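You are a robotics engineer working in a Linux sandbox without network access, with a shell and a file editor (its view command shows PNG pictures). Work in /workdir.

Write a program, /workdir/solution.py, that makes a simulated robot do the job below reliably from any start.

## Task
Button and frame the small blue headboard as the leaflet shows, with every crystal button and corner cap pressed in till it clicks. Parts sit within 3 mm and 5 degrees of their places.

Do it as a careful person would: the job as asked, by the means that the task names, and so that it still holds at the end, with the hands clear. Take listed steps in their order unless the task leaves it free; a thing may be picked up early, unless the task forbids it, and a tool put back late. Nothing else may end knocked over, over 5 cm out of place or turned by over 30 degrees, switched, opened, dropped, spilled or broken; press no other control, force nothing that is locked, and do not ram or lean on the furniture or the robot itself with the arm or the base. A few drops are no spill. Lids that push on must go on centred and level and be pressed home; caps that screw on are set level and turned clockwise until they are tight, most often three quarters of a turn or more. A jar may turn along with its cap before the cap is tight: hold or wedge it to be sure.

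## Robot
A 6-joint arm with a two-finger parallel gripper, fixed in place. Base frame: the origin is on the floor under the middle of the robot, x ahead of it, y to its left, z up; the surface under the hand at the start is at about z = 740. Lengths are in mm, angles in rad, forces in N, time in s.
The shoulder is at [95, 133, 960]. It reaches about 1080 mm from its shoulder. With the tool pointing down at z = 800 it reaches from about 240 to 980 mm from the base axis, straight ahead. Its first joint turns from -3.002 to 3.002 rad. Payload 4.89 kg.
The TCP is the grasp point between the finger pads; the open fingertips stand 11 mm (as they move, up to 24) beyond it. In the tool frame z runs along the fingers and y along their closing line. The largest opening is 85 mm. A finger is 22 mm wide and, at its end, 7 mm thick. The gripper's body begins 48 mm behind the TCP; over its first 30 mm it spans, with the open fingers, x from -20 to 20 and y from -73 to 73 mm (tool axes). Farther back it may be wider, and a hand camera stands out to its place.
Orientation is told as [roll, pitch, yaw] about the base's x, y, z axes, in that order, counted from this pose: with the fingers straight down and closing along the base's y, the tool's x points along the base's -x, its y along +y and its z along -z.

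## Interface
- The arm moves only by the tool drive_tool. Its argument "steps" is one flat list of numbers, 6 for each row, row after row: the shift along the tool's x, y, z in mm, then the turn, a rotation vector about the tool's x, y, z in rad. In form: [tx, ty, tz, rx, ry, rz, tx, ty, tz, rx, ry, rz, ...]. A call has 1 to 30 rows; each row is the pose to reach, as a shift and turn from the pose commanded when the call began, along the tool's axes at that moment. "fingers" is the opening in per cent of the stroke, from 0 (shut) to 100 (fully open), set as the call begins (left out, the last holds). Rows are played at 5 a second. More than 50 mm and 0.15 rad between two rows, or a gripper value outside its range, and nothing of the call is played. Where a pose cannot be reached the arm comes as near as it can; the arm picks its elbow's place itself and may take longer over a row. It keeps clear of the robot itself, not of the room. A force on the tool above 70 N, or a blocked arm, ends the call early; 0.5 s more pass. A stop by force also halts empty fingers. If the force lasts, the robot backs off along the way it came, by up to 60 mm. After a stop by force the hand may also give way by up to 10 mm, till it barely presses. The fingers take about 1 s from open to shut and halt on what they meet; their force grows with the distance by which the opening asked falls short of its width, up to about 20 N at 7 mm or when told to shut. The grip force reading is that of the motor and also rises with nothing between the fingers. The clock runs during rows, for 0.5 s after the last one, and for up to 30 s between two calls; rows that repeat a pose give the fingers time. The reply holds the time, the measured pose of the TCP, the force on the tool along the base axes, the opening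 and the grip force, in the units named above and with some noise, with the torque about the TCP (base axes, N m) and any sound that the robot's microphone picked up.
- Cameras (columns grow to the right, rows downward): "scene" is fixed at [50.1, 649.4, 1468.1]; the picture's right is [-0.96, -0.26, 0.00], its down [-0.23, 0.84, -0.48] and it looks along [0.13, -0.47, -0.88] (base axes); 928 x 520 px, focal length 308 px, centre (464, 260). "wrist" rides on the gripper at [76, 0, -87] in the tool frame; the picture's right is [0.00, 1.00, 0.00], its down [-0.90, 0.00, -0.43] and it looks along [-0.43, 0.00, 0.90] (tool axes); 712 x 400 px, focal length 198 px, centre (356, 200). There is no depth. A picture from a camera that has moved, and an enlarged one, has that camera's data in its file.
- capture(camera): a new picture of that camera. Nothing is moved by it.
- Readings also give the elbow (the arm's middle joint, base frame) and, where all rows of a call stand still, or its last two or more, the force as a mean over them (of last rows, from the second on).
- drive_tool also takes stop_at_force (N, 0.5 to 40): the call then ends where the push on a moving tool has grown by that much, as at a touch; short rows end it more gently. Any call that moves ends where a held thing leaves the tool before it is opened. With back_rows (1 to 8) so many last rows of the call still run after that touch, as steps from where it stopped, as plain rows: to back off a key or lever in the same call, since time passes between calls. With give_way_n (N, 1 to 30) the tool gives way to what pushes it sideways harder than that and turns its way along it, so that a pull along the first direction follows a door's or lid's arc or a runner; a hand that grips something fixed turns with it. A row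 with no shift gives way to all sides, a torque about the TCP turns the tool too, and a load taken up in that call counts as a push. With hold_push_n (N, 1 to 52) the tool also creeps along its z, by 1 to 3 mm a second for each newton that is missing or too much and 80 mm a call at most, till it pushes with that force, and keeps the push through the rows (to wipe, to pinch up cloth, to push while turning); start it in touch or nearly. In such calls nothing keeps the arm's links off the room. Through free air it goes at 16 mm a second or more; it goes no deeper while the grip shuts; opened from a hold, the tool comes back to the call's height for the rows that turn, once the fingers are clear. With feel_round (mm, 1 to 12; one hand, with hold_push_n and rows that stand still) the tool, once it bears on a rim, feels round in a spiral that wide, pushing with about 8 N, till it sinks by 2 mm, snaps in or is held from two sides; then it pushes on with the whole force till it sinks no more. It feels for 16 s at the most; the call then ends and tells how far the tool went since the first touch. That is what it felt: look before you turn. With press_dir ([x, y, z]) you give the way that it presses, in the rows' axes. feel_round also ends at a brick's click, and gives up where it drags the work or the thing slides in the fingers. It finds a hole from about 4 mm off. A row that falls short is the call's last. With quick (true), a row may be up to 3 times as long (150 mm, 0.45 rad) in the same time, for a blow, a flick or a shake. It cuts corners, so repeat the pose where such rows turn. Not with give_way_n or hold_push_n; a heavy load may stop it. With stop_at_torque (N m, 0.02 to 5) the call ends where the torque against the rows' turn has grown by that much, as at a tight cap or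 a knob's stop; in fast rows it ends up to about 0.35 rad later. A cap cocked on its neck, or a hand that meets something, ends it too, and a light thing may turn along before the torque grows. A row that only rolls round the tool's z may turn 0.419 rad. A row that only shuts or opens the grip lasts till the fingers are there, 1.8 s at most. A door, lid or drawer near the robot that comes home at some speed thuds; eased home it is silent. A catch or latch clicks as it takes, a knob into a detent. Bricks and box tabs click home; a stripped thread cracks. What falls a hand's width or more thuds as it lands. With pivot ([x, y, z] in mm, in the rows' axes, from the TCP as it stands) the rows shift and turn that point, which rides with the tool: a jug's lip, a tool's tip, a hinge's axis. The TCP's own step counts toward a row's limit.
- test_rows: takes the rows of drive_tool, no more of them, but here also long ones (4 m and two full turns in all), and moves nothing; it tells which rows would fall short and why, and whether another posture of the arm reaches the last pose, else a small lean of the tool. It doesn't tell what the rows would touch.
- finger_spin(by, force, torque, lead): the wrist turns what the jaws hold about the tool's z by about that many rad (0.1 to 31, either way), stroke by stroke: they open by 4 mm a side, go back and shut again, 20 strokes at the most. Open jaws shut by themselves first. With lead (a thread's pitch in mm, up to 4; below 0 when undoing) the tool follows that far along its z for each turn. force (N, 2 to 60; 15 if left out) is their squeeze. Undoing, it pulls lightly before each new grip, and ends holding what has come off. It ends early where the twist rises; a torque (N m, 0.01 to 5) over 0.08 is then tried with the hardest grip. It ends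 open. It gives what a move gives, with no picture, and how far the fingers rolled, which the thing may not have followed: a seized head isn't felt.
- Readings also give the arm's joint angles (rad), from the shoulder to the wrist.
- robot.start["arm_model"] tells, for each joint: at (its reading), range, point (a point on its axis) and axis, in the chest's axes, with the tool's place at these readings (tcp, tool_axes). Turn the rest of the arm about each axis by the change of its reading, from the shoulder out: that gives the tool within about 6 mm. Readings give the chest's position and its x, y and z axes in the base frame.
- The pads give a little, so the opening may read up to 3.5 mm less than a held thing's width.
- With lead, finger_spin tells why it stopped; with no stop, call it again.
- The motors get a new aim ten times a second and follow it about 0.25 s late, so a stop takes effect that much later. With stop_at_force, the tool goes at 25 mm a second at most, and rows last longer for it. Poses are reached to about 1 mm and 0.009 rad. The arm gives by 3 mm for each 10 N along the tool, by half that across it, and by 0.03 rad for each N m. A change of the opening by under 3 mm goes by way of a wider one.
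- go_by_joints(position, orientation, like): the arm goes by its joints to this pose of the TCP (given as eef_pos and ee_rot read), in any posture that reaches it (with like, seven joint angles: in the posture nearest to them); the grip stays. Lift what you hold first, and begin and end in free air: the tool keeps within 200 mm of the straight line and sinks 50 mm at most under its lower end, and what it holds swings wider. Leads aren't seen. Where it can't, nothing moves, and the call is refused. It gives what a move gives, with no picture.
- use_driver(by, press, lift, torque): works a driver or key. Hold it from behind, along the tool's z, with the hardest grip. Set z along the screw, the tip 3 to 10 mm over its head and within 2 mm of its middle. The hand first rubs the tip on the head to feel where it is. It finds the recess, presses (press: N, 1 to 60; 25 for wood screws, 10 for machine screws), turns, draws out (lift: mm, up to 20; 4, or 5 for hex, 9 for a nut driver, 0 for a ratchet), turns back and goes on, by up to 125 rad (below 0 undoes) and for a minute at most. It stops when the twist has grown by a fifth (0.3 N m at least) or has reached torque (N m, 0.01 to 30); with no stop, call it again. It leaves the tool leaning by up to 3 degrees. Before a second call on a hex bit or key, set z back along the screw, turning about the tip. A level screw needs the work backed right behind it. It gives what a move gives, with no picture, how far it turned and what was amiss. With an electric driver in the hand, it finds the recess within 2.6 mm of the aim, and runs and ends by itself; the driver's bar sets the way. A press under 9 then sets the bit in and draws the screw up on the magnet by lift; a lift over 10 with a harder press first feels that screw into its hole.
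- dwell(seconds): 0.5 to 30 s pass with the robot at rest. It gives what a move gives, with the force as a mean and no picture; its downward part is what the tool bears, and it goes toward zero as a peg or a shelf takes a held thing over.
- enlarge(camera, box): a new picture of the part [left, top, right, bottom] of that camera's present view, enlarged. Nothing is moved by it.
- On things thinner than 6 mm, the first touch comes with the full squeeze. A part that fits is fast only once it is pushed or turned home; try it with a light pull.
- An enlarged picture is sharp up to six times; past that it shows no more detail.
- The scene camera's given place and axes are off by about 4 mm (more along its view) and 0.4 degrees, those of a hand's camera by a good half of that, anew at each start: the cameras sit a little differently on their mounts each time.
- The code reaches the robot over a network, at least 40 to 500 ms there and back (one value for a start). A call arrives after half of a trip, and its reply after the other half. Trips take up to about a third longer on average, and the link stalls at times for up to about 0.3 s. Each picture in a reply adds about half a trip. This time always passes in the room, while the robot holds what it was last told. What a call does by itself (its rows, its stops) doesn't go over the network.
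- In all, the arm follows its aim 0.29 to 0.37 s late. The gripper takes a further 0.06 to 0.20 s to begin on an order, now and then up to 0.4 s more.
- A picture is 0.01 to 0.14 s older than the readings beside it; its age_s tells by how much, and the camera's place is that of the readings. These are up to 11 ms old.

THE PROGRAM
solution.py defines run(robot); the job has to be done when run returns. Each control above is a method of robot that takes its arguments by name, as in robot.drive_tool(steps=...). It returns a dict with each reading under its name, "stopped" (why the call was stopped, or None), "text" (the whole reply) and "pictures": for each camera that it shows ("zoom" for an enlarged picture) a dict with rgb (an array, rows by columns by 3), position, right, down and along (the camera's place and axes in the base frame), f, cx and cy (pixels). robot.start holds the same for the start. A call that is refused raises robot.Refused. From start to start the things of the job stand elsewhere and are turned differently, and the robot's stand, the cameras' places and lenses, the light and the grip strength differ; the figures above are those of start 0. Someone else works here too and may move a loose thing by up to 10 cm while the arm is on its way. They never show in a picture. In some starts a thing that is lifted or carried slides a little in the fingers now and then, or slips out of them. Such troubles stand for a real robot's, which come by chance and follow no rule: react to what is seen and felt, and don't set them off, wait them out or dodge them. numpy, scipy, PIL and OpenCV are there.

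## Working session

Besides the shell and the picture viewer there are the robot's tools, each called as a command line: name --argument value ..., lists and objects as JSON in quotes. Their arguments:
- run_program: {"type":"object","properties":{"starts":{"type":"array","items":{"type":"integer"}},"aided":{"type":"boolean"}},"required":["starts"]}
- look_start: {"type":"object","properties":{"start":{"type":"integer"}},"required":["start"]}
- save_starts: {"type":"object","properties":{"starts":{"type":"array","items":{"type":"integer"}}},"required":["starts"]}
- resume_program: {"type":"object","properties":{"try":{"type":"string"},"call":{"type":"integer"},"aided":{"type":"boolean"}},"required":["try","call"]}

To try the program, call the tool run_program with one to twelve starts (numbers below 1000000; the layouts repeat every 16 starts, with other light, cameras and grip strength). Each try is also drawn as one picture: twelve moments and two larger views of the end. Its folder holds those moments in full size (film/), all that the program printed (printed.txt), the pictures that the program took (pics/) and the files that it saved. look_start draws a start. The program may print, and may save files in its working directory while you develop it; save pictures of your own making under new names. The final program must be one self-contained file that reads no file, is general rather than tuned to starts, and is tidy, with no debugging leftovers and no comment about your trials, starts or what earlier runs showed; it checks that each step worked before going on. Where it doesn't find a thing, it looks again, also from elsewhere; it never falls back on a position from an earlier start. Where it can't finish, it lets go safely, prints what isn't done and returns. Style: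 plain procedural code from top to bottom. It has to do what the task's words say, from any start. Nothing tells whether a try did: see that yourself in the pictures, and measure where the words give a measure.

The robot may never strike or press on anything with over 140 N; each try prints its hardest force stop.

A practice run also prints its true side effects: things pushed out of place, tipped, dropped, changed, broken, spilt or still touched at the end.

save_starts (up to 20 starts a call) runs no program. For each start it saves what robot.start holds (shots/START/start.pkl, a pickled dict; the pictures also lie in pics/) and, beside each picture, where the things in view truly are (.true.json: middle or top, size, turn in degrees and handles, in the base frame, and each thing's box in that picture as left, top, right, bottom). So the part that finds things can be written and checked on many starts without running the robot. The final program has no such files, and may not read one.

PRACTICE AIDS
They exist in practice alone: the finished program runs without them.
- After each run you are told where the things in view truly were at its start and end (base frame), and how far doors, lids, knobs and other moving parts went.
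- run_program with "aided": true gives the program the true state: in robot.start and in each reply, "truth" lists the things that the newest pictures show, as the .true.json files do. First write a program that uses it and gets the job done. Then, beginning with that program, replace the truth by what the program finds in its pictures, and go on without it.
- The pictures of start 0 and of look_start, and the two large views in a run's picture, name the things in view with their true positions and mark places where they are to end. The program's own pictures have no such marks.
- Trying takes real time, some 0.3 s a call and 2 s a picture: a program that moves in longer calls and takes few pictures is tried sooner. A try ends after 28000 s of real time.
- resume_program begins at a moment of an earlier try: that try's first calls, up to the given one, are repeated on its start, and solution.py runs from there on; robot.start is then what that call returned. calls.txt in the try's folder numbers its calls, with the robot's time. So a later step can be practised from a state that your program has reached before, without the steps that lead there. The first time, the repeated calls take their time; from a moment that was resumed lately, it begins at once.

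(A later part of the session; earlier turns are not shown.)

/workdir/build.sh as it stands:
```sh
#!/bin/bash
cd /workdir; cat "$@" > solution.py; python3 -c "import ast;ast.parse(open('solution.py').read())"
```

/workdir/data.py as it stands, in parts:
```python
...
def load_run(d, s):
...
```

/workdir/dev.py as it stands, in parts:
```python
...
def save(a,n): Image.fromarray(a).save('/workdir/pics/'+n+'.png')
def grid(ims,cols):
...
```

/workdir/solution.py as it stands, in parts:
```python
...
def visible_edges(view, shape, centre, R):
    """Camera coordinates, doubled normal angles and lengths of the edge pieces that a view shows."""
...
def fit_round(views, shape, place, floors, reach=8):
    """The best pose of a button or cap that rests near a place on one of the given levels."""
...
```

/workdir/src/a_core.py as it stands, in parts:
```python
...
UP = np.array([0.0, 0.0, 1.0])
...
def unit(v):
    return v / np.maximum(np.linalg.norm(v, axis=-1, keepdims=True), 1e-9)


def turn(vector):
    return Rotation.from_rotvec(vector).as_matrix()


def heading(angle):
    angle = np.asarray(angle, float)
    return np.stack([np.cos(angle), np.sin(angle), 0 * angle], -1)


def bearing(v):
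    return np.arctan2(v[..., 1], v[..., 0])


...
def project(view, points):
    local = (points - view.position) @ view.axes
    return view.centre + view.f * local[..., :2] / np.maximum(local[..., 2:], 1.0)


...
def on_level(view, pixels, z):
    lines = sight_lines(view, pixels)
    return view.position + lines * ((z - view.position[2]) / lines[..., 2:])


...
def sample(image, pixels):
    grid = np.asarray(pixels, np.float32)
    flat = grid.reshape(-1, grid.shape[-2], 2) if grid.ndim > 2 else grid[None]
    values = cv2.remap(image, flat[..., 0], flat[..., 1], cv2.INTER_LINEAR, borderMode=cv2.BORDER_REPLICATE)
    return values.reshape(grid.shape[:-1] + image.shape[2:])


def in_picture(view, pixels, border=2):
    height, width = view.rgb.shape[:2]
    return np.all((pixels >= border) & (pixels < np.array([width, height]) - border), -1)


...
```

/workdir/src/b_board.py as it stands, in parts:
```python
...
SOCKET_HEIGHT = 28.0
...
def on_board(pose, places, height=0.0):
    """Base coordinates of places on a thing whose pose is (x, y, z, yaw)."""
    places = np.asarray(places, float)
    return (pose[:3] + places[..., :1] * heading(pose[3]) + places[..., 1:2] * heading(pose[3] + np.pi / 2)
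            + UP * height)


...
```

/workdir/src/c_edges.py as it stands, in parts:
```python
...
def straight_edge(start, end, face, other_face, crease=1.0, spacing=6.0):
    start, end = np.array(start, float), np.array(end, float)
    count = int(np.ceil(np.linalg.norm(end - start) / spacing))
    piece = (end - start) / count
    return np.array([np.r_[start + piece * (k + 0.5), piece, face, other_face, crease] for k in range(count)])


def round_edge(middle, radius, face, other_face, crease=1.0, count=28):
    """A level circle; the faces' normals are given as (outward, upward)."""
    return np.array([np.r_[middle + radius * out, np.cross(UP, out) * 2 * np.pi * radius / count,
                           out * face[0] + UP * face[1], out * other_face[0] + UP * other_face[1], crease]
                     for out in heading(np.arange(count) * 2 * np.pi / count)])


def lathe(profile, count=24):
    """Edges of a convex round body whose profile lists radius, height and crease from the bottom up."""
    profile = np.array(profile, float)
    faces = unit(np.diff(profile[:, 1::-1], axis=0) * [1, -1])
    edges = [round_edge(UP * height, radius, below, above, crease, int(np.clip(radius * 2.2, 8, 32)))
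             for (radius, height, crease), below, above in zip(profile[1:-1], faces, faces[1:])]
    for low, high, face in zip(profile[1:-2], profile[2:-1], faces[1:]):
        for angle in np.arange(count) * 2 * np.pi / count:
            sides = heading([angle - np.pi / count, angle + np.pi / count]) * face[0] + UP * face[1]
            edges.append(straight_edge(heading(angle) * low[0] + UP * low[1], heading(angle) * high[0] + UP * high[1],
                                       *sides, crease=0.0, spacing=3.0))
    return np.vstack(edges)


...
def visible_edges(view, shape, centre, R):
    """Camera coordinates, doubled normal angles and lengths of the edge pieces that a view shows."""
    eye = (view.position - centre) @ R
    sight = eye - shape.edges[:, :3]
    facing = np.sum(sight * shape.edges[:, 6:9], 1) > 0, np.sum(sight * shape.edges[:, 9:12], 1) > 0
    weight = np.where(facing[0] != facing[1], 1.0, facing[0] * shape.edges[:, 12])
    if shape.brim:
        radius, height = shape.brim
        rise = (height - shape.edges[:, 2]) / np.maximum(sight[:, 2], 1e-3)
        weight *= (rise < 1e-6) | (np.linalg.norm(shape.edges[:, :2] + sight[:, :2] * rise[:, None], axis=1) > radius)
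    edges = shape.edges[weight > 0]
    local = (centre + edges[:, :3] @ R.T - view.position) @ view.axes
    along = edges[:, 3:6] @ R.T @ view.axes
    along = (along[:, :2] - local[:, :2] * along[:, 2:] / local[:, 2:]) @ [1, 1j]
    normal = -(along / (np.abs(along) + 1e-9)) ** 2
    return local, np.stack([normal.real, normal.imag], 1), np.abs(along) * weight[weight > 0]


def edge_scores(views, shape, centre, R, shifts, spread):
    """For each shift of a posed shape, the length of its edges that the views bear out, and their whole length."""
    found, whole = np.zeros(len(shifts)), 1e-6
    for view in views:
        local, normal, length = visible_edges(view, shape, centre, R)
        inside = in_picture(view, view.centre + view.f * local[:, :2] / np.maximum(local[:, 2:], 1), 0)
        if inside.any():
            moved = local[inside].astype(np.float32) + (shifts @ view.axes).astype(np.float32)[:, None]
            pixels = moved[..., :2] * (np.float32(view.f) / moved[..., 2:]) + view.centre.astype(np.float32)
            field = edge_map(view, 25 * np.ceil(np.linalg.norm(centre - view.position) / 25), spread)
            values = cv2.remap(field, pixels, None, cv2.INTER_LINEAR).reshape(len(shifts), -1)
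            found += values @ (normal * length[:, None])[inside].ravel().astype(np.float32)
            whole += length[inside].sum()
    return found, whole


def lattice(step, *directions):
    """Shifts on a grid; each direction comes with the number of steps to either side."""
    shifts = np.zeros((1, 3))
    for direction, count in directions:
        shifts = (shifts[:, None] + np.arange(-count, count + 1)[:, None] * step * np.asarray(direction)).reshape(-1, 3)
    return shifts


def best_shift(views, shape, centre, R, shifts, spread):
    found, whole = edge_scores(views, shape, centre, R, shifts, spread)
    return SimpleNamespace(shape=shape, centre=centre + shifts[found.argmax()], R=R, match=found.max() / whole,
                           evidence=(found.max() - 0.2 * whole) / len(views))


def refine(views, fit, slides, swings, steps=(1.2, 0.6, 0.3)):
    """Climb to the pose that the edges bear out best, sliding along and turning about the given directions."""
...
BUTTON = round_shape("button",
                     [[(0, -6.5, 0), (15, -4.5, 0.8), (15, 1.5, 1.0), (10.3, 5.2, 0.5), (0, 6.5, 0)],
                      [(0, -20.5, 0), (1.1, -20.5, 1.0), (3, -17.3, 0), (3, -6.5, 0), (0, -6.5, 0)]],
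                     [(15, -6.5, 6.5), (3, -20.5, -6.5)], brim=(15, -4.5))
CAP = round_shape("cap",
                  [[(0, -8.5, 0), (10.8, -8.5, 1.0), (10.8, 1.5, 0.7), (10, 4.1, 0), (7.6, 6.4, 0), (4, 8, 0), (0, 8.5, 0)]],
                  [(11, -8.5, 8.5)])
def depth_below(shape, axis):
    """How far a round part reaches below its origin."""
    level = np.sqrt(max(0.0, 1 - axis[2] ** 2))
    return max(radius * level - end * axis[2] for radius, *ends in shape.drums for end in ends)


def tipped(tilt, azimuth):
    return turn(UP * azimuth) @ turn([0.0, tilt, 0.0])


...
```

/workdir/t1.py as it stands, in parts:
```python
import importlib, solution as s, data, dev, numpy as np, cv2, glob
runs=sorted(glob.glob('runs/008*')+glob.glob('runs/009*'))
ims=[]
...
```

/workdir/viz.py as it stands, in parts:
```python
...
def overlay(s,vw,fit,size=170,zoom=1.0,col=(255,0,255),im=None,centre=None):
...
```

View /workdir/pics/t1.png

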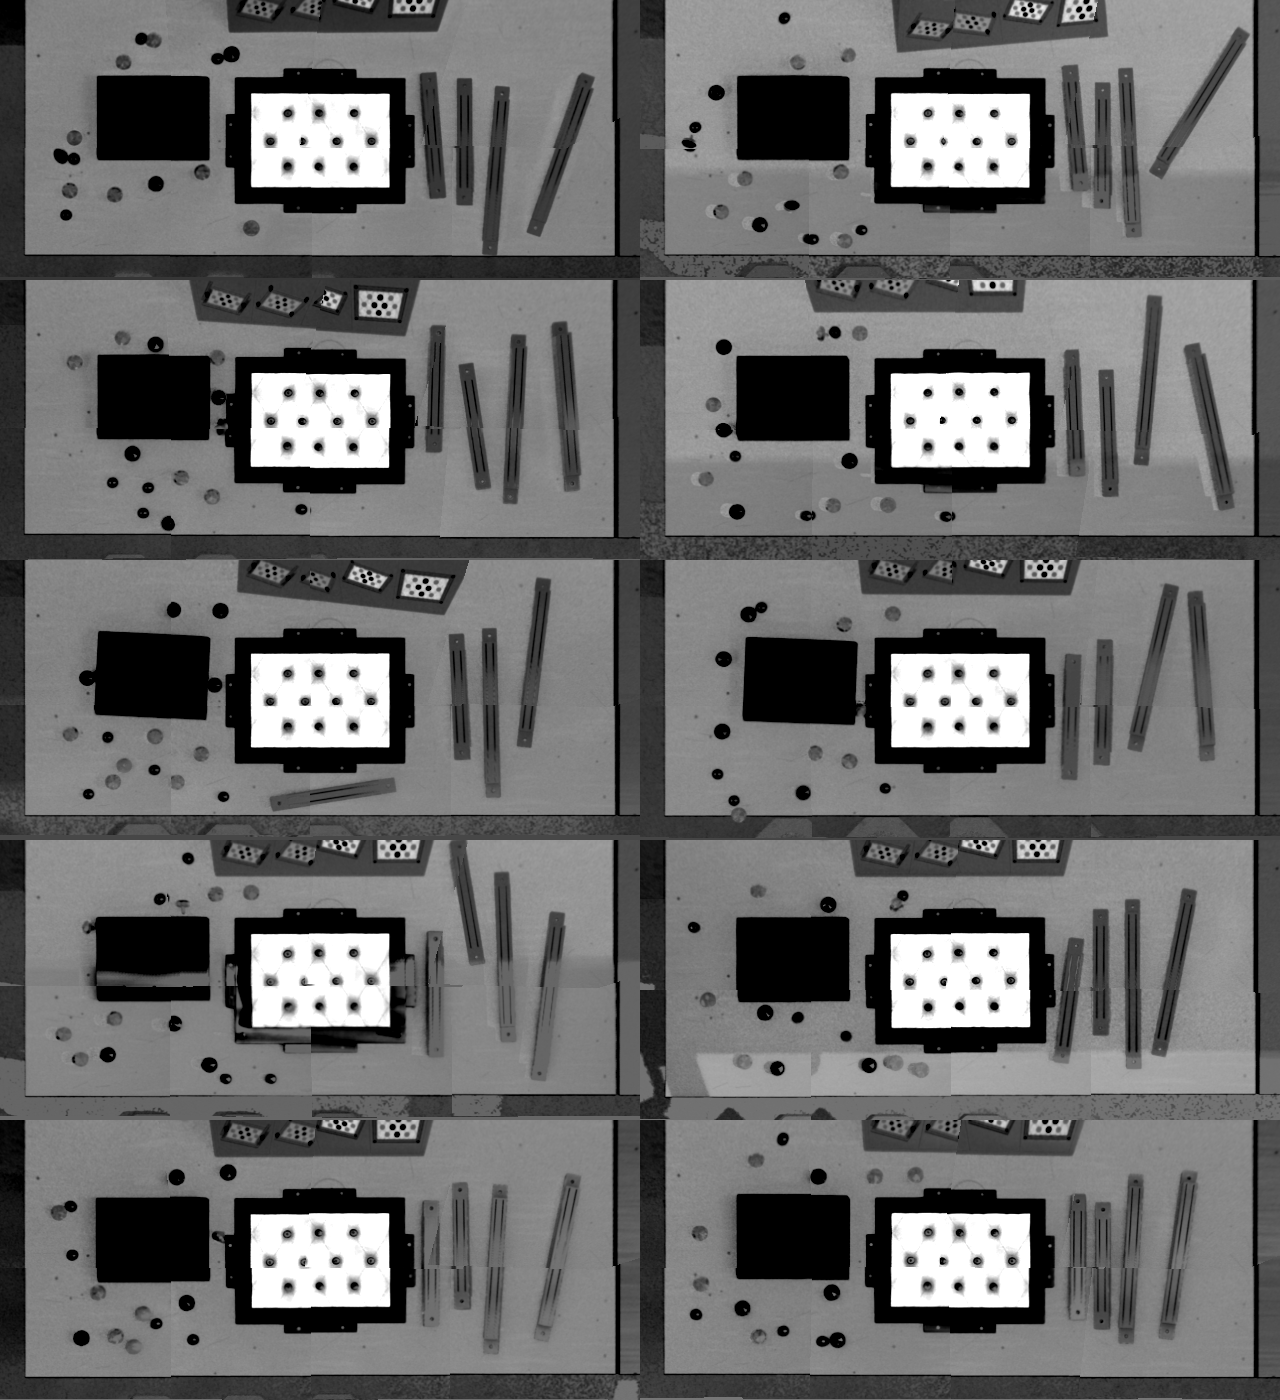

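```bash
cd /workdir && cat > src/d_scan.py <<'E'


def box_edges(low, high, crease=1.0, spacing=8.0):
    """The top edges and the upright edges' outline of a box, and its bottom edges where they are the outline."""
    edges = []
    for axis, other in ((0, 1), (1, 0)):
        for side, limit in ((-1, low), (1, high)):
            for z, face, plain in ((high[2], UP, crease), (low[2], -UP, 0.0)):
                start, end = np.array(low, float), np.array(high, float)
                start[[other, 2]] = end[[other, 2]] = limit[other], z
                edges.append(straight_edge(start, end, face, side * np.eye(3)[other], plain, spacing))
    return np.vstack(edges)


def rail_shape(name, length, lap):
    """Lap is the height of the face in which the two holes are seen, from the rail's middle."""
    half, x, y = length / 2, *np.eye(3)[:2]
    edges = []
    for side in (-1, 1):
        edges += [straight_edge((28 - half, 14 * side, z), (half - 28, 14 * side, z), UP * z, y * side, 0.0, 12.0)
                  for z in (-12, 11)]
        edges += [straight_edge((31 - half, at * side, 12.3), (half - 31, at * side, 12.3), UP, UP, 0.4, 14.0)
                  for at in (5.0, 7.5)]
        for z, face in ((lap, UP), (lap - 12, -UP)):
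            edges.append(straight_edge((half * side, -14, z), (half * side, 14, z), face, x * side, 0.3, 3.0))
            edges += [straight_edge(((half - 28) * end, 14 * side, z), (half * end, 14 * side, z), face, y * side, 0.3)
                      for end in (-1, 1)]
        edges.append(round_edge(np.array([(half - 14) * side, 0, lap]), 4.5, (0, 1), (0, 1), 3.0, 16))
    return SimpleNamespace(name=name, edges=np.vstack(edges), brim=None, radius=half, width=28.0, foot=12.0,
                           holes=np.array([[14 - half, 0, lap], [half - 14, 0, lap]]))


LONG_RAIL, SHORT_RAIL = rail_shape("long rail", 340, 0.0), rail_shape("short rail", 250, 12.0)
HOLDER_HALF = np.array([111.0, 82.0, 15.0])
HOLDER_HOLES = np.array([(x, y) for x in (-58, 0, 58) for y in (-55, 55)] + [(x, 0) for x in (-87, -29, 29, 87)], float)
LEAFLET_WIDTH, LEAFLET_HEIGHT, LEAFLET_LEAN = 422.0, 300.0, np.radians(30)
E
./build.sh src/a_core.py src/b_board.py src/c_edges.py src/d_scan.py
cat > t5.py <<'E'
import solution as s, data, dev, numpy as np, cv2, glob, time, viz, sys
from types import SimpleNamespace as NS
D=data.load_run('runs/009_start28',s)
vs=[v for v in D['views'] if v.tag=='rail']
ims=[]
for a,b in list(zip(vs[::2],vs[1::2])):
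    t=a.info; sh=s.LONG_RAIL if 'long' in t['name'] else s.SHORT_RAIL
    f=NS(shape=sh,centre=np.array(t['centre']),R=s.turn(s.UP*np.radians(t['yaw'])))
    f=s.refine([a,b],f,np.eye(3),[s.UP],(2,1.2,0.6,0.3))
    print(t['name'],(f.centre-t['centre']).round(1),f.match)
    if len(ims)<4 and (not ims or 'short' in t['name']):
      for v in (a,b):
        e=max([f.centre+f.R@h for h in sh.holes],key=lambda e:-np.linalg.norm(e-v.position))
        ims.append(viz.overlay(s,v,f,440,4,centre=e+(f.centre-e)*0.1))
dev.save(dev.grid(ims,2),'t1')
print([t for t in D['truth'] if 'block' in t['name']])
E
python3 t5.py
```

```text
short frame rail [2.  0.6 0.9] 0.8420262992987877
short frame rail [0.9 0.3 0.5] 0.8463561321766486
long frame rail [1.4 0.  0.7] 0.8090410105445052
long frame rail [ 0.8 -0.3  0.9] 0.8102922670874565
[]
```

View /workdir/pics/t1.png

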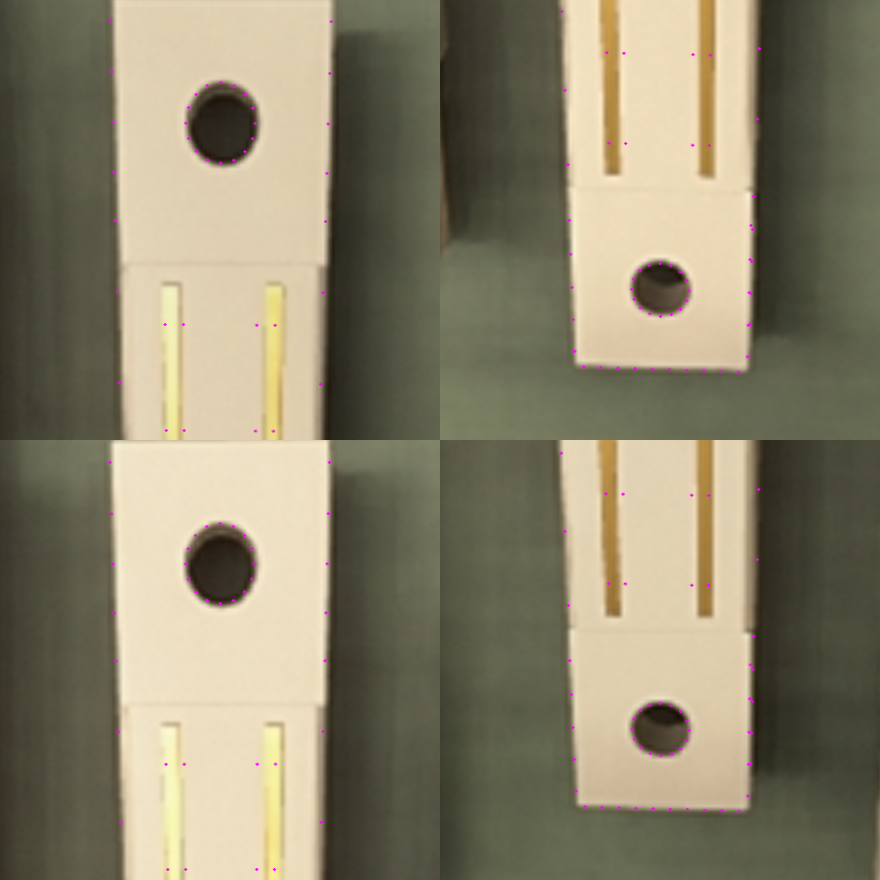

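```bash
cd /workdir && cat > src/d_scan.py <<'E'


def rail_shape(name, length, lap):
    """Lap is the height of the faces in which the two holes are seen, from the rail's middle."""
    half, x, y = length / 2, *np.eye(3)[:2]
    edges = []
    for side in (-1, 1):
        edges += [straight_edge((28 - half, 14 * side, z), (half - 28, 14 * side, z), UP * z, y * side, 0.0, 12.0)
                  for z in (-12, 11)]
        edges += [straight_edge((31 - half, at * side, 12.3), (half - 31, at * side, 12.3), UP, UP, 0.3, 14.0)
                  for at in (6, 8)]
        for z, face in ((lap, UP), (lap - 12, -UP)):
            edges.append(straight_edge((half * side, -14, z), (half * side, 14, z), face, x * side, 0.3, 3.0))
            edges += [straight_edge(((half - 28) * end, 14 * side, z), (half * end, 14 * side, z), face, y * side, 0.3)
                      for end in (-1, 1)]
        edges.append(round_edge(np.array([(half - 14) * side, 0, lap]), 4.6, (0, 1), (0, 1), 3.0, 16))
    return SimpleNamespace(name=name, edges=np.vstack(edges), brim=None, drums=None, radius=half, width=28.0, foot=12.0,
                           lap=lap, holes=np.array([[14 - half, 0, lap], [half - 14, 0, lap]]))


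def drawn_shape(radius, *edges):
    return SimpleNamespace(edges=np.vstack(edges), brim=None, radius=radius)


def outline(corners, spacing=8.0):
    return np.vstack([straight_edge(start, end, UP, UP, 1.0, spacing) for start, end in zip(corners, corners[1:])])


LONG_RAIL, SHORT_RAIL = rail_shape("long rail", 340, 0.0), rail_shape("short rail", 250, 12.0)
HOLDER_HALF = np.array([111.0, 82.0, 15.0])
HOLDER_HOLES = np.array([(x, y, 15) for x in (-58, 0, 58) for y in (-55, 55)] + [(x, 0, 15) for x in (-87, -29, 29, 87)])
HOLDER = drawn_shape(120, outline(HOLDER_HALF * [(-1, -1, 1), (1, -1, 1), (1, 1, 1), (-1, 1, 1), (-1, -1, 1)]),
                     *[round_edge(hole, 3.5, (0, 1), (0, 1), 2.0, 10) for hole in HOLDER_HOLES])
LEAFLET_CORNERS = np.array([(-211, 150, 260), (-211, 0, 0), (211, 0, 0), (211, 150, 260)], float)
LEAFLET, LEAFLET_FOOT = drawn_shape(211, outline(LEAFLET_CORNERS)), drawn_shape(211, outline(LEAFLET_CORNERS[1:3] * 0.7))


# ---------------------------------------------------------------- finding things

def views_of(views, place, most=4):
    """The views that show a place, the nearest first."""
    showing = [view for view in views if in_picture(view, project(view, place), 12)]
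    return sorted(showing, key=lambda view: np.linalg.norm(view.position - place))[:most]


def peaks(score, least, apart):
    """Rows and columns of the local maxima of a map, the highest first."""
    rows, columns = np.nonzero((score >= cv2.dilate(score, np.ones((apart, apart)))) & (score > least))
    order = np.argsort(-score[rows, columns])
    return rows[order], columns[order]


def hole_view(view, z):
    """A view straight down, at a pixel per mm, of how much each place looks like a dark round hole."""
    flat = SimpleNamespace(position=view.position, axes=np.diag([1.0, -1.0, -1.0]), f=view.position[2] - z,
                           centre=np.array([500.0, 500.0]))
    ground = on_level(flat, np.dstack(np.meshgrid(np.arange(1000), np.arange(1000))), z)
    pixels = project(view, ground)
    light = np.log(sample(cv2.GaussianBlur(view.rgb.mean(2), (0, 0), 0.7), pixels) + 20)
    ring = cv2.circle(np.zeros((17, 17), np.uint8), (8, 8), 8, 1)
    flat.rgb = np.clip(cv2.erode(light, ring) - cv2.GaussianBlur(light, (0, 0), 1.5), 0, 0.8)
    flat.rgb[~in_picture(view, pixels, 8)] = np.nan
    return flat


def find_holes(w, views):
    """Places of the dark round holes on which the views agree."""
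    flats = [hole_view(view, w.table + 20) for view in views]
    holes, levels = [], w.table + np.arange(6.0, 75.0)[:, None]
    for flat in flats:
        rows, columns = peaks(np.nan_to_num(flat.rgb), 0.3, 9)
        for pixel in list(zip(columns, rows))[:80]:
            ray = on_level(flat, np.array([pixel]), levels)
            seen = np.array([sample(other.rgb, project(other, ray)) for other in flats])
            agreed = np.nansum(seen, 0) / np.maximum(np.isfinite(seen).sum(0), 2.0)
            agreed = np.convolve(agreed, np.hanning(9) / 4, "same")
            holes.append((agreed.max(), ray[agreed.argmax()]))
    places = []
    for agreed, place in sorted(holes, key=lambda hole: -hole[0]):
        if agreed > 0.22 and all(np.linalg.norm(place - other) > 9 for other in places):
            places.append(place)
    return np.array(places).reshape(-1, 3)


def hole_pairs(holes, distance, slack):
    apart = np.linalg.norm(holes[:, None] - holes, axis=-1)
    return [(holes[a], holes[b]) for a, b in zip(*np.nonzero(np.triu(np.abs(apart - distance) < slack)))]


def fit_rail(w, views, fit):
    """Refine a rail's pose; one that lies on the table is taken as level."""
    fit = refine(views, fit, np.eye(3), fit.R.T * [[6], [1], [1]], (2.0, 1.0, 0.5))
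    if abs(fit.centre[2] - w.table - 12) < 2.5 and abs(fit.R[2, 0]) < 0.02:
        fit.centre[2], fit.R = w.table + 12, turn(UP * bearing(fit.R[:, 0]))
        fit = refine(views, fit, np.eye(3)[:2], [UP], (0.8, 0.4, 0.2))
    return fit


def find_rails(w, views, holes):
    fits = []
    for shape in (LONG_RAIL, SHORT_RAIL):
        for start, end in hole_pairs(holes, 2 * shape.radius - 28, 5):
            R = turn(UP * bearing(end - start)) @ turn([0, -np.arcsin(unit(end - start)[2]), 0])
            fit = best_shift(views, shape, (start + end) / 2 - R[:, 2] * shape.lap, R, lattice(1.2, (R[:, 1], 1), (UP, 2)), 1.4)
            if fit.match > 0.17:
                fits.append(fit_rail(w, views, fit))
    rails = []
    for fit in sorted(fits, key=lambda fit: -fit.match):
        if fit.match > 0.42 and all(np.linalg.norm(fit.centre - rail.centre) > 20 for rail in rails):
            rails.append(fit)
    return rails


def find_holder(w, views, holes):
    """The wooden block with ten holes, or None."""
    fits = []
    for start, end in hole_pairs(holes[np.abs(holes[:, 2] - w.table - 30) < 6], 58, 2.5):
        R = turn(UP * bearing(end - start))
        fits += [best_shift(views, HOLDER, np.r_[(start - R @ hole)[:2], w.table + 15], R, np.zeros((1, 3)), 2.0)
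                 for hole in HOLDER_HOLES]
    fits = [refine(views, fit, np.eye(3), [UP], (2.4, 1.2, 0.6)) for fit in sorted(fits, key=lambda fit: -fit.match)[:3]]
    return max([fit for fit in fits if fit.match > 0.35], key=lambda fit: fit.match, default=None)


def find_leaflet(w, views):
    """The leaflet that leans behind the headboard, or None: first its foot, then its two sides."""
    feet = []
    for yaw in w.board[3] + np.arange(-0.4, 0.4, 0.012):
        for u in (-120, 0, 120):
            feet.append(best_shift(views, LEAFLET_FOOT, on_board(w.board, (u, 250), -SOCKET_HEIGHT), turn(UP * yaw),
                                   lattice(1.5, (heading(w.board[3] + np.pi / 2), 66)), 1.2))
    fits = [best_shift(views, LEAFLET, foot.centre, foot.R, lattice(2.0, (foot.R[:, 0], 90)), 2.0)
            for foot in sorted(feet, key=lambda foot: -foot.match)[:20]]
    fit = refine(views, max(fits, key=lambda fit: fit.match), np.eye(3)[:2], [UP], (2.4, 1.2))
    return fit if fit.match > 0.3 else None


def round_candidates(w, views, places):
    """The places of a grid at which something like a button or cap shows, the likeliest first."""
    poses = [(CAP, np.eye(3)), (BUTTON, np.eye(3)), (BUTTON, tipped(np.pi, 0))]
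    poses += [(BUTTON, tipped(tilt, azimuth)) for tilt in (0.87, 1.57) for azimuth in np.arange(8) * np.pi / 4]
    score = np.zeros(places.shape[:2], np.float32)
    for row in range(0, len(score), 30):
        for column in range(0, score.shape[1], 30):
            tile, part = places[row:row + 30, column:column + 30], score[row:row + 30, column:column + 30]
            middle = tile.mean((0, 1))
            near = views_of(views, middle, 3)
            for shape, R in poses if len(near) > 1 else []:
                found, whole = edge_scores(near, shape, middle + UP * depth_below(shape, R[:, 2]), R,
                                           (tile - middle).reshape(-1, 3), 1.4)
                part[:] = np.maximum(part, found.reshape(part.shape) / (whole + 25 * len(near)))
    rows, columns = peaks(score, 0.15, 9)
    return places[rows, columns], score[rows, columns]
E
./build.sh src/a_core.py src/b_board.py src/c_edges.py src/d_scan.py
cat > t6.py <<'E'
import solution as s, data, dev, numpy as np, cv2, glob, time, viz, sys
from types import SimpleNamespace as NS
runs=sorted(glob.glob('runs/008*')+glob.glob('runs/009*'))
for d in runs:
    D=data.load_run(d,s); w=NS(board=D['board'],table=D['board'][2]-28)
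    vs=[v for v in D['views'] if v.tag=='survey']
    t0=time.time(); holes=s.find_holes(w,vs); t1=time.time()
    rails=s.find_rails(w,vs,holes); t2=time.time()
    h=s.find_holder(w,vs,holes); t3=time.time()
    lf=s.find_leaflet(w,vs); t4=time.time()
    tr=[t for t in D['truth'] if 'rail' in t['name']]
    loc=lambda c:((c-w.board[:3])@s.turn(s.UP*w.board[3])).round(0)
    print(d[-2:],len(holes),[(r.shape.name[0],round(r.match,2),min(np.linalg.norm(r.centre-t['centre']) for t in tr).round(1)) for r in rails].__repr__().replace('np.float64',''))
    print('    holder',h and (round(h.match,2),loc(h.centre)),'leaflet',lf and (round(lf.match,2),loc(lf.centre),np.degrees(s.bearing(lf.R[:,0])-w.board[3]).round(1)),np.diff([t0,t1,t2,t3,t4]).round(1))
    u,v=np.meshgrid(np.arange(-640,640,2.5),np.arange(-270,300,2.5))
    P=s.on_board(w.board,np.stack([u,v],-1),-28)
    t0=time.time(); c,sc=s.round_candidates(w,vs,P)
    tp=[t for t in D['truth'] if 'cap' in t['name'] or 'crystal' in t['name']]
    hit=[]
    for t in tp:
        dd=np.linalg.norm((c-t['centre'])[:,:2],axis=1); k=np.nonzero(dd<10)[0]
        hit.append((int(k[0]),round(float(sc[k[0]]),2)) if len(k) else (999,t['name'][:3],t['tilt']))
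    print('    round %.1fs'%(time.time()-t0),len(c),sorted(hit)[-5:],flush=True)
E
python3 t6.py
```

```text
10 18 [('l', (0.86), (1.3)), ('s', (0.83), (1.5)), ('s', (0.82), (1.3)), ('l', (0.8), (1.1)), ('s', (0.46), (40.3))]
    holder (np.float64(0.88), array([-335.,   46.,  -13.])) leaflet (np.float64(0.9), array([ 29., 224., -28.]), np.float64(0.5)) [3.1 1.9 0.8 1.3]
    round 34.6s 356 [(11, 0.55), (12, 0.54), (21, 0.47), (48, 0.38), (999, 'cle', 0)]
13 23 [('s', (0.85), (2.0)), ('l', (0.83), (1.6)), ('s', (0.82), (2.0)), ('l', (0.77), (2.0))]
    holder (np.float64(0.85), array([-335.,   46.,  -12.])) leaflet (np.float64(0.93), array([ 86., 199., -28.]), np.float64(5.3)) [2.7 1.8 0.5 1.2]
    round 34.8s 389 [(14, 0.52), (15, 0.52), (17, 0.5), (25, 0.45), (99, 0.34)]
t2 24 [('l', (0.76), (0.5)), ('s', (0.75), (0.8)), ('l', (0.73), (0.8)), ('s', (0.71), (2.1))]
    holder (np.float64(0.71), array([-335.,   48.,  -13.])) leaflet (np.float64(0.76), array([-38., 189., -28.]), np.float64(-4.1)) [2.7 1.6 0.8 1.2]
    round 36.2s 391 [(9, 0.58), (20, 0.45), (23, 0.43), (36, 0.38), (126, 0.31)]
t8 18 [('s', (0.86), (0.6)), ('l', (0.86), (0.7)), ('l', (0.84), (0.9)), ('s', (0.83), (1.2))]
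    holder (np.float64(0.85), array([-335.,   45.,  -13.])) leaflet (np.float64(0.79), array([-83., 225., -28.]), np.float64(0.0)) [2.6 1.8 0.8 1.2]
    round 27.7s 387 [(9, 0.63), (11, 0.6), (18, 0.53), (27, 0.46), (999, 'cle', 0)]
16 20 [('l', (0.83), (1.2)), ('l', (0.82), (1.2)), ('s', (0.82), (0.6)), ('s', (0.8), (0.5))]
    holder (np.float64(0.85), array([-337.,   51.,  -13.])) leaflet (np.float64(0.83), array([ 44., 199., -28.]), np.float64(-6.4)) [2.5 2.4 0.8 1.3]
    round 34.6s 400 [(9, 0.67), (11, 0.62), (13, 0.56), (15, 0.51), (999, 'cle', 0)]
20 19 [('l', (0.82), (0.5)), ('l', (0.82), (4.8)), ('s', (0.78), (1.0)), ('s', (0.78), (0.6))]
    holder (np.float64(0.91), array([-321.,   40.,  -13.])) leaflet (np.float64(0.86), array([ 13., 218., -28.]), np.float64(-0.2)) [2.5 2.1 0.8 1.2]
    round 35.0s 363 [(10, 0.61), (14, 0.56), (15, 0.53), (20, 0.48), (107, 0.32)]
22 20 [('s', (0.85), (2.0)), ('l', (0.77), (2.3)), ('s', (0.76), (1.7)), ('l', (0.72), (2.7))]
    holder (np.float64(0.79), array([-335.,   44.,  -14.])) leaflet (np.float64(0.8), array([ -2., 214., -28.]), np.float64(0.0)) [2.7 2.6 0.6 1.2]
    round 33.3s 402 [(88, 0.34), (155, 0.3), (999, 'cle', 0), (999, 'cle', 180), (999, 'cor', 0)]
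25 29 [('l', (0.76), (0.9)), ('s', (0.73), (1.0)), ('l', (0.73), (2.1)), ('s', (0.67), (1.7))]
    holder (np.float64(0.71), array([-336.,   43.,  -14.])) leaflet (np.float64(0.72), array([ -1., 213., -28.]), np.float64(0.5)) [2.6 5.6 0.8 1.2]
    round 34.1s 394 [(10, 0.55), (13, 0.48), (46, 0.39), (56, 0.37), (999, 'cor', 0)]
27 20 [('l', (0.76), (10.0)), ('l', (0.72), (1.5)), ('s', (0.71), (0.7)), ('s', (0.7), (0.4))]
    holder (np.float64(0.72), array([-336.,   43.,  -14.])) leaflet (np.float64(0.75), array([ -1., 213., -28.]), np.float64(0.5)) [1.6 1.2 0.5 0.7]
    round 33.1s 359 [(13, 0.5), (14, 0.49), (28, 0.41), (62, 0.35), (344, 0.17)]
28 21 [('l', (0.78), (2.0)), ('s', (0.78), (1.5)), ('l', (0.76), (2.2)), ('s', (0.74), (1.9))]
    holder (np.float64(0.74), array([-335.,   47.,  -13.])) leaflet (np.float64(0.8), array([ 19., 222., -28.]), np.float64(-0.9)) [2.6 2.4 0.8 1.2]
    round 35.5s 377 [(14, 0.51), (16, 0.49), (21, 0.46), (323, 0.2), (999, 'cor', 0)]
```

```bash
cd /workdir && cat > t7.py <<'E'
import solution as s, data, dev, numpy as np, cv2, glob, time, cProfile, pstats
from types import SimpleNamespace as NS
D=data.load_run('runs/008_start2',s); w=NS(board=D['board'],table=D['board'][2]-28)
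vs=[v for v in D['views'] if v.tag=='survey']
print(len(s.BUTTON.edges),len(s.CAP.edges),[len(s.visible_edges(vs[5],s.BUTTON,w.board[:3],s.tipped(t,0))[0]) for t in (0,1,1.5,3)])
u,v=np.meshgrid(np.arange(-440,-200,2.5),np.arange(-270,300,2.5))
P=s.on_board(w.board,np.stack([u,v],-1),-28)
cProfile.run('s.round_candidates(w,vs,P)','p.out'); pstats.Stats('p.out').sort_stats('tottime').print_stats(5)
t=D['truth'][5]; near=s.views_of(vs,np.array(t['centre']),3)
cProfile.run('s.fit_round(near,s.BUTTON,np.array(t["centre"]),[740])','p.out'); pstats.Stats('p.out').sort_stats('tottime').print_stats(6)
E
python3 t7.py | grep -v '^$' | cut -c1-150
```

```text
350 308 [73, 80, 77, 75]
Mon Dec 21 18:43:25 2026    p.out
         115328 function calls in 6.920 seconds
   Ordered by: internal time
   List reduced from 85 to 5 due to restriction <5>
   ncalls  tottime  percall  cumtime  percall filename:lineno(function)
      608    4.132    0.007    6.833    0.011 /workdir/solution.py:408(edge_scores)
     1463    1.353    0.001    1.353    0.001 {remap}
     1463    0.401    0.000    0.583    0.000 /workdir/solution.py:390(visible_edges)
     1463    0.251    0.000    0.575    0.000 /workdir/solution.py:372(edge_map)
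     9001    0.227    0.000    0.227    0.000 {method 'reduce' of 'numpy.ufunc' objects}
Mon Dec 21 18:43:26 2026    p.out
         60529 function calls in 0.498 seconds
   Ordered by: internal time
   List reduced from 78 to 6 due to restriction <6>
   ncalls  tottime  percall  cumtime  percall filename:lineno(function)
      366    0.175    0.000    0.472    0.001 /workdir/solution.py:408(edge_scores)
      732    0.122    0.000    0.180    0.000 /workdir/solution.py:390(visible_edges)
      732    0.043    0.000    0.043    0.000 {remap}
     5124    0.038    0.000    0.038    0.000 {method 'reduce' of 'numpy.ufunc' objects}
      732    0.011    0.000    0.021    0.000 /workdir/solution.py:179(in_picture)
```

```bash
cd /workdir && python3 - <<'E'
t=open('src/c_edges.py').read()
t=t.replace('''            moved = local[inside].astype(np.float32) + (shifts @ view.axes).astype(np.float32)[:, None]
            pixels = moved[..., :2] * (np.float32(view.f) / moved[..., 2:]) + view.centre.astype(np.float32)
''','''            x, y, z = map(np.add.outer, (shifts @ view.axes).T.astype(np.float32), local[inside].T.astype(np.float32))
            scale = np.float32(view.f) / z
            columns, rows = x * scale + np.float32(view.centre[0]), y * scale + np.float32(view.centre[1])
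''').replace("cv2.remap(field, pixels, None, cv2.INTER_LINEAR)","cv2.remap(field, columns, rows, cv2.INTER_LINEAR)")
t=t.replace('''    facing = np.sum(sight * shape.edges[:, 6:9], 1) > 0, np.sum(sight * shape.edges[:, 9:12], 1) > 0
''','''    facing = [np.einsum("ij,ij->i", sight, shape.edges[:, at:at + 3]) > 0 for at in (6, 9)]
''')
t=t.replace("(rise < 1e-6) | (np.linalg.norm(shape.edges[:, :2] + sight[:, :2] * rise[:, None], axis=1) > radius)","(rise < 1e-6) | (np.hypot(*(shape.edges[:, :2].T + sight[:, :2].T * rise)) > radius)")
t=t.replace("int(np.clip(radius * 2.2, 8, 32))","int(np.clip(radius * 1.7, 6, 26))")
open('src/c_edges.py','w').write(t)
E
./build.sh src/a_core.py src/b_board.py src/c_edges.py src/d_scan.py; python3 t7.py | grep -v '^$' | cut -c1-150
```

```text
325 287 [58, 64, 64, 61]
Mon Dec 21 18:43:46 2026    p.out
         105703 function calls in 3.952 seconds
   Ordered by: internal time
   List reduced from 84 to 5 due to restriction <5>
   ncalls  tottime  percall  cumtime  percall filename:lineno(function)
     1463    1.368    0.001    1.368    0.001 {remap}
      608    1.056    0.002    3.848    0.006 /workdir/solution.py:408(edge_scores)
     1463    0.484    0.000    0.593    0.000 /workdir/solution.py:390(visible_edges)
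     1463    0.277    0.000    0.629    0.000 /workdir/solution.py:372(edge_map)
     4689    0.186    0.000    0.186    0.000 {method 'reduce' of 'numpy.ufunc' objects}
Mon Dec 21 18:43:47 2026    p.out
         40721 function calls in 0.499 seconds
   Ordered by: internal time
   List reduced from 77 to 6 due to restriction <6>
   ncalls  tottime  percall  cumtime  percall filename:lineno(function)
      526    0.161    0.000    0.194    0.000 /workdir/solution.py:390(visible_edges)
      263    0.115    0.000    0.458    0.002 /workdir/solution.py:408(edge_scores)
      526    0.058    0.000    0.058    0.000 {remap}
     2104    0.015    0.000    0.015    0.000 {method 'reduce' of 'numpy.ufunc' objects}
     1052    0.015    0.000    0.015    0.000 {built-in method numpy._core._multiarray_umath.c_einsum}
      526    0.013    0.000    0.027    0.000 /workdir/solution.py:179(in_picture)
```

```bash
cd /workdir && python3 - <<'E'
t=open('src/d_scan.py').read()
i=t.index('def round_candidates')
t=t[:i]+'''def oddness(view, places):
    """How much the colour around each place of a level grid differs from that of its wider surroundings."""
    pixels = project(view, places)
    red, green, blue = np.moveaxis(np.log(sample(cv2.GaussianBlur(view.rgb, (0, 0), 1), pixels) + 15), 2, 0)
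    colour = np.clip(128 + np.dstack([200 * (green - red), 140 * (green - blue), 35 * (green - 4.5)]), 0, 255)
    apart = np.linalg.norm(colour - cv2.medianBlur(colour.astype(np.uint8), 35), axis=2)
    odd = np.clip(apart / 14 - 0.2, 0, 1).astype(np.float32)
    odd = cv2.GaussianBlur(odd, (0, 0), 3) - 0.5 * cv2.GaussianBlur(odd, (0, 0), 9)
    return np.where(in_picture(view, pixels, 12), odd, np.nan)


def round_candidates(w, views, places):
    """The places of a level grid at which something small stands out, the likeliest first."""
    weights = np.array([np.linalg.norm(places - view.position, axis=-1) ** -4.0 for view in views])
    odd = np.array([oddness(view, places) for view in views])
    score = (np.nansum(odd * weights, 0) / (np.sum(np.isfinite(odd) * weights, 0) + 1e-20)).astype(np.float32)
    rows, columns = peaks(score, 0.15, 9)
    return places[rows, columns], score[rows, columns], score
'''
open('src/d_scan.py','w').write(t)
E
./build.sh src/a_core.py src/b_board.py src/c_edges.py src/d_scan.py
cat > t6.py <<'E'
import solution as s, data, dev, numpy as np, cv2, glob, time, viz, sys
from types import SimpleNamespace as NS
runs=sorted(glob.glob('runs/008*')+glob.glob('runs/009*')); ims=[]
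for d in runs:
    D=data.load_run(d,s); w=NS(board=D['board'],table=D['board'][2]-28)
    vs=[v for v in D['views'] if v.tag=='survey']
    u,v=np.meshgrid(np.arange(-640,640,2.),np.arange(290,-270,-2.))
    P=s.on_board(w.board,np.stack([u,v],-1),-28+15)
    t0=time.time(); c,sc,m=s.round_candidates(w,vs,P)
    tp=[t for t in D['truth'] if 'cap' in t['name'] or 'crystal' in t['name']]
    hit=[]; im=np.dstack([(m*350).clip(0,255).astype(np.uint8)]*3)
    for t in tp:
        dd=np.linalg.norm((c-t['centre'])[:,:2],axis=1); k=np.nonzero(dd<11)[0]
        hit.append((int(k[0]),round(float(sc[k[0]]),2),int(dd[k[0]])) if len(k) else (999,t['name'][:3],t['tilt']))
        r,cc=np.unravel_index(np.linalg.norm((P-t['centre'])[...,:2],axis=-1).argmin(),u.shape); cv2.circle(im,(int(cc),int(r)),1,(255,0,0),-1)
    print(d[-2:],'round %.1fs'%(time.time()-t0),len(c),sorted(hit)[-5:],flush=True)
    ims.append(im)
dev.save(dev.grid(ims[2:],2),'t1')
E
python3 t6.py
```

```text
10 round 1.2s 201 [(8, 0.73, 0), (9, 0.73, 6), (15, 0.7, 4), (16, 0.69, 3), (19, 0.69, 3)]
13 round 0.9s 211 [(9, 0.73, 3), (11, 0.72, 1), (12, 0.71, 5), (18, 0.68, 3), (22, 0.67, 2)]
t2 round 0.9s 193 [(15, 0.69, 2), (17, 0.69, 2), (18, 0.68, 1), (75, 0.59, 4), (999, 'cle', 128)]
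t8 round 1.0s 191 [(9, 0.74, 3), (12, 0.71, 4), (13, 0.71, 0), (15, 0.7, 4), (16, 0.7, 5)]
16 round 0.9s 194 [(9, 0.75, 2), (10, 0.74, 3), (11, 0.73, 1), (12, 0.71, 3), (63, 0.59, 2)]
20 round 1.0s 194 [(8, 0.75, 5), (9, 0.74, 4), (16, 0.69, 1), (25, 0.67, 1), (999, 'cle', 42)]
22 round 0.9s 209 [(15, 0.71, 0), (20, 0.69, 2), (37, 0.65, 5), (999, 'cle', 180), (999, 'cor', 0)]
25 round 0.9s 208 [(13, 0.69, 1), (14, 0.69, 1), (15, 0.69, 1), (21, 0.67, 1), (999, 'cle', 50)]
27 round 0.8s 191 [(8, 0.73, 10), (9, 0.73, 4), (10, 0.73, 5), (13, 0.71, 2), (70, 0.57, 6)]
28 round 0.9s 195 [(8, 0.76, 1), (9, 0.76, 3), (10, 0.75, 4), (11, 0.73, 4), (19, 0.69, 0)]
```

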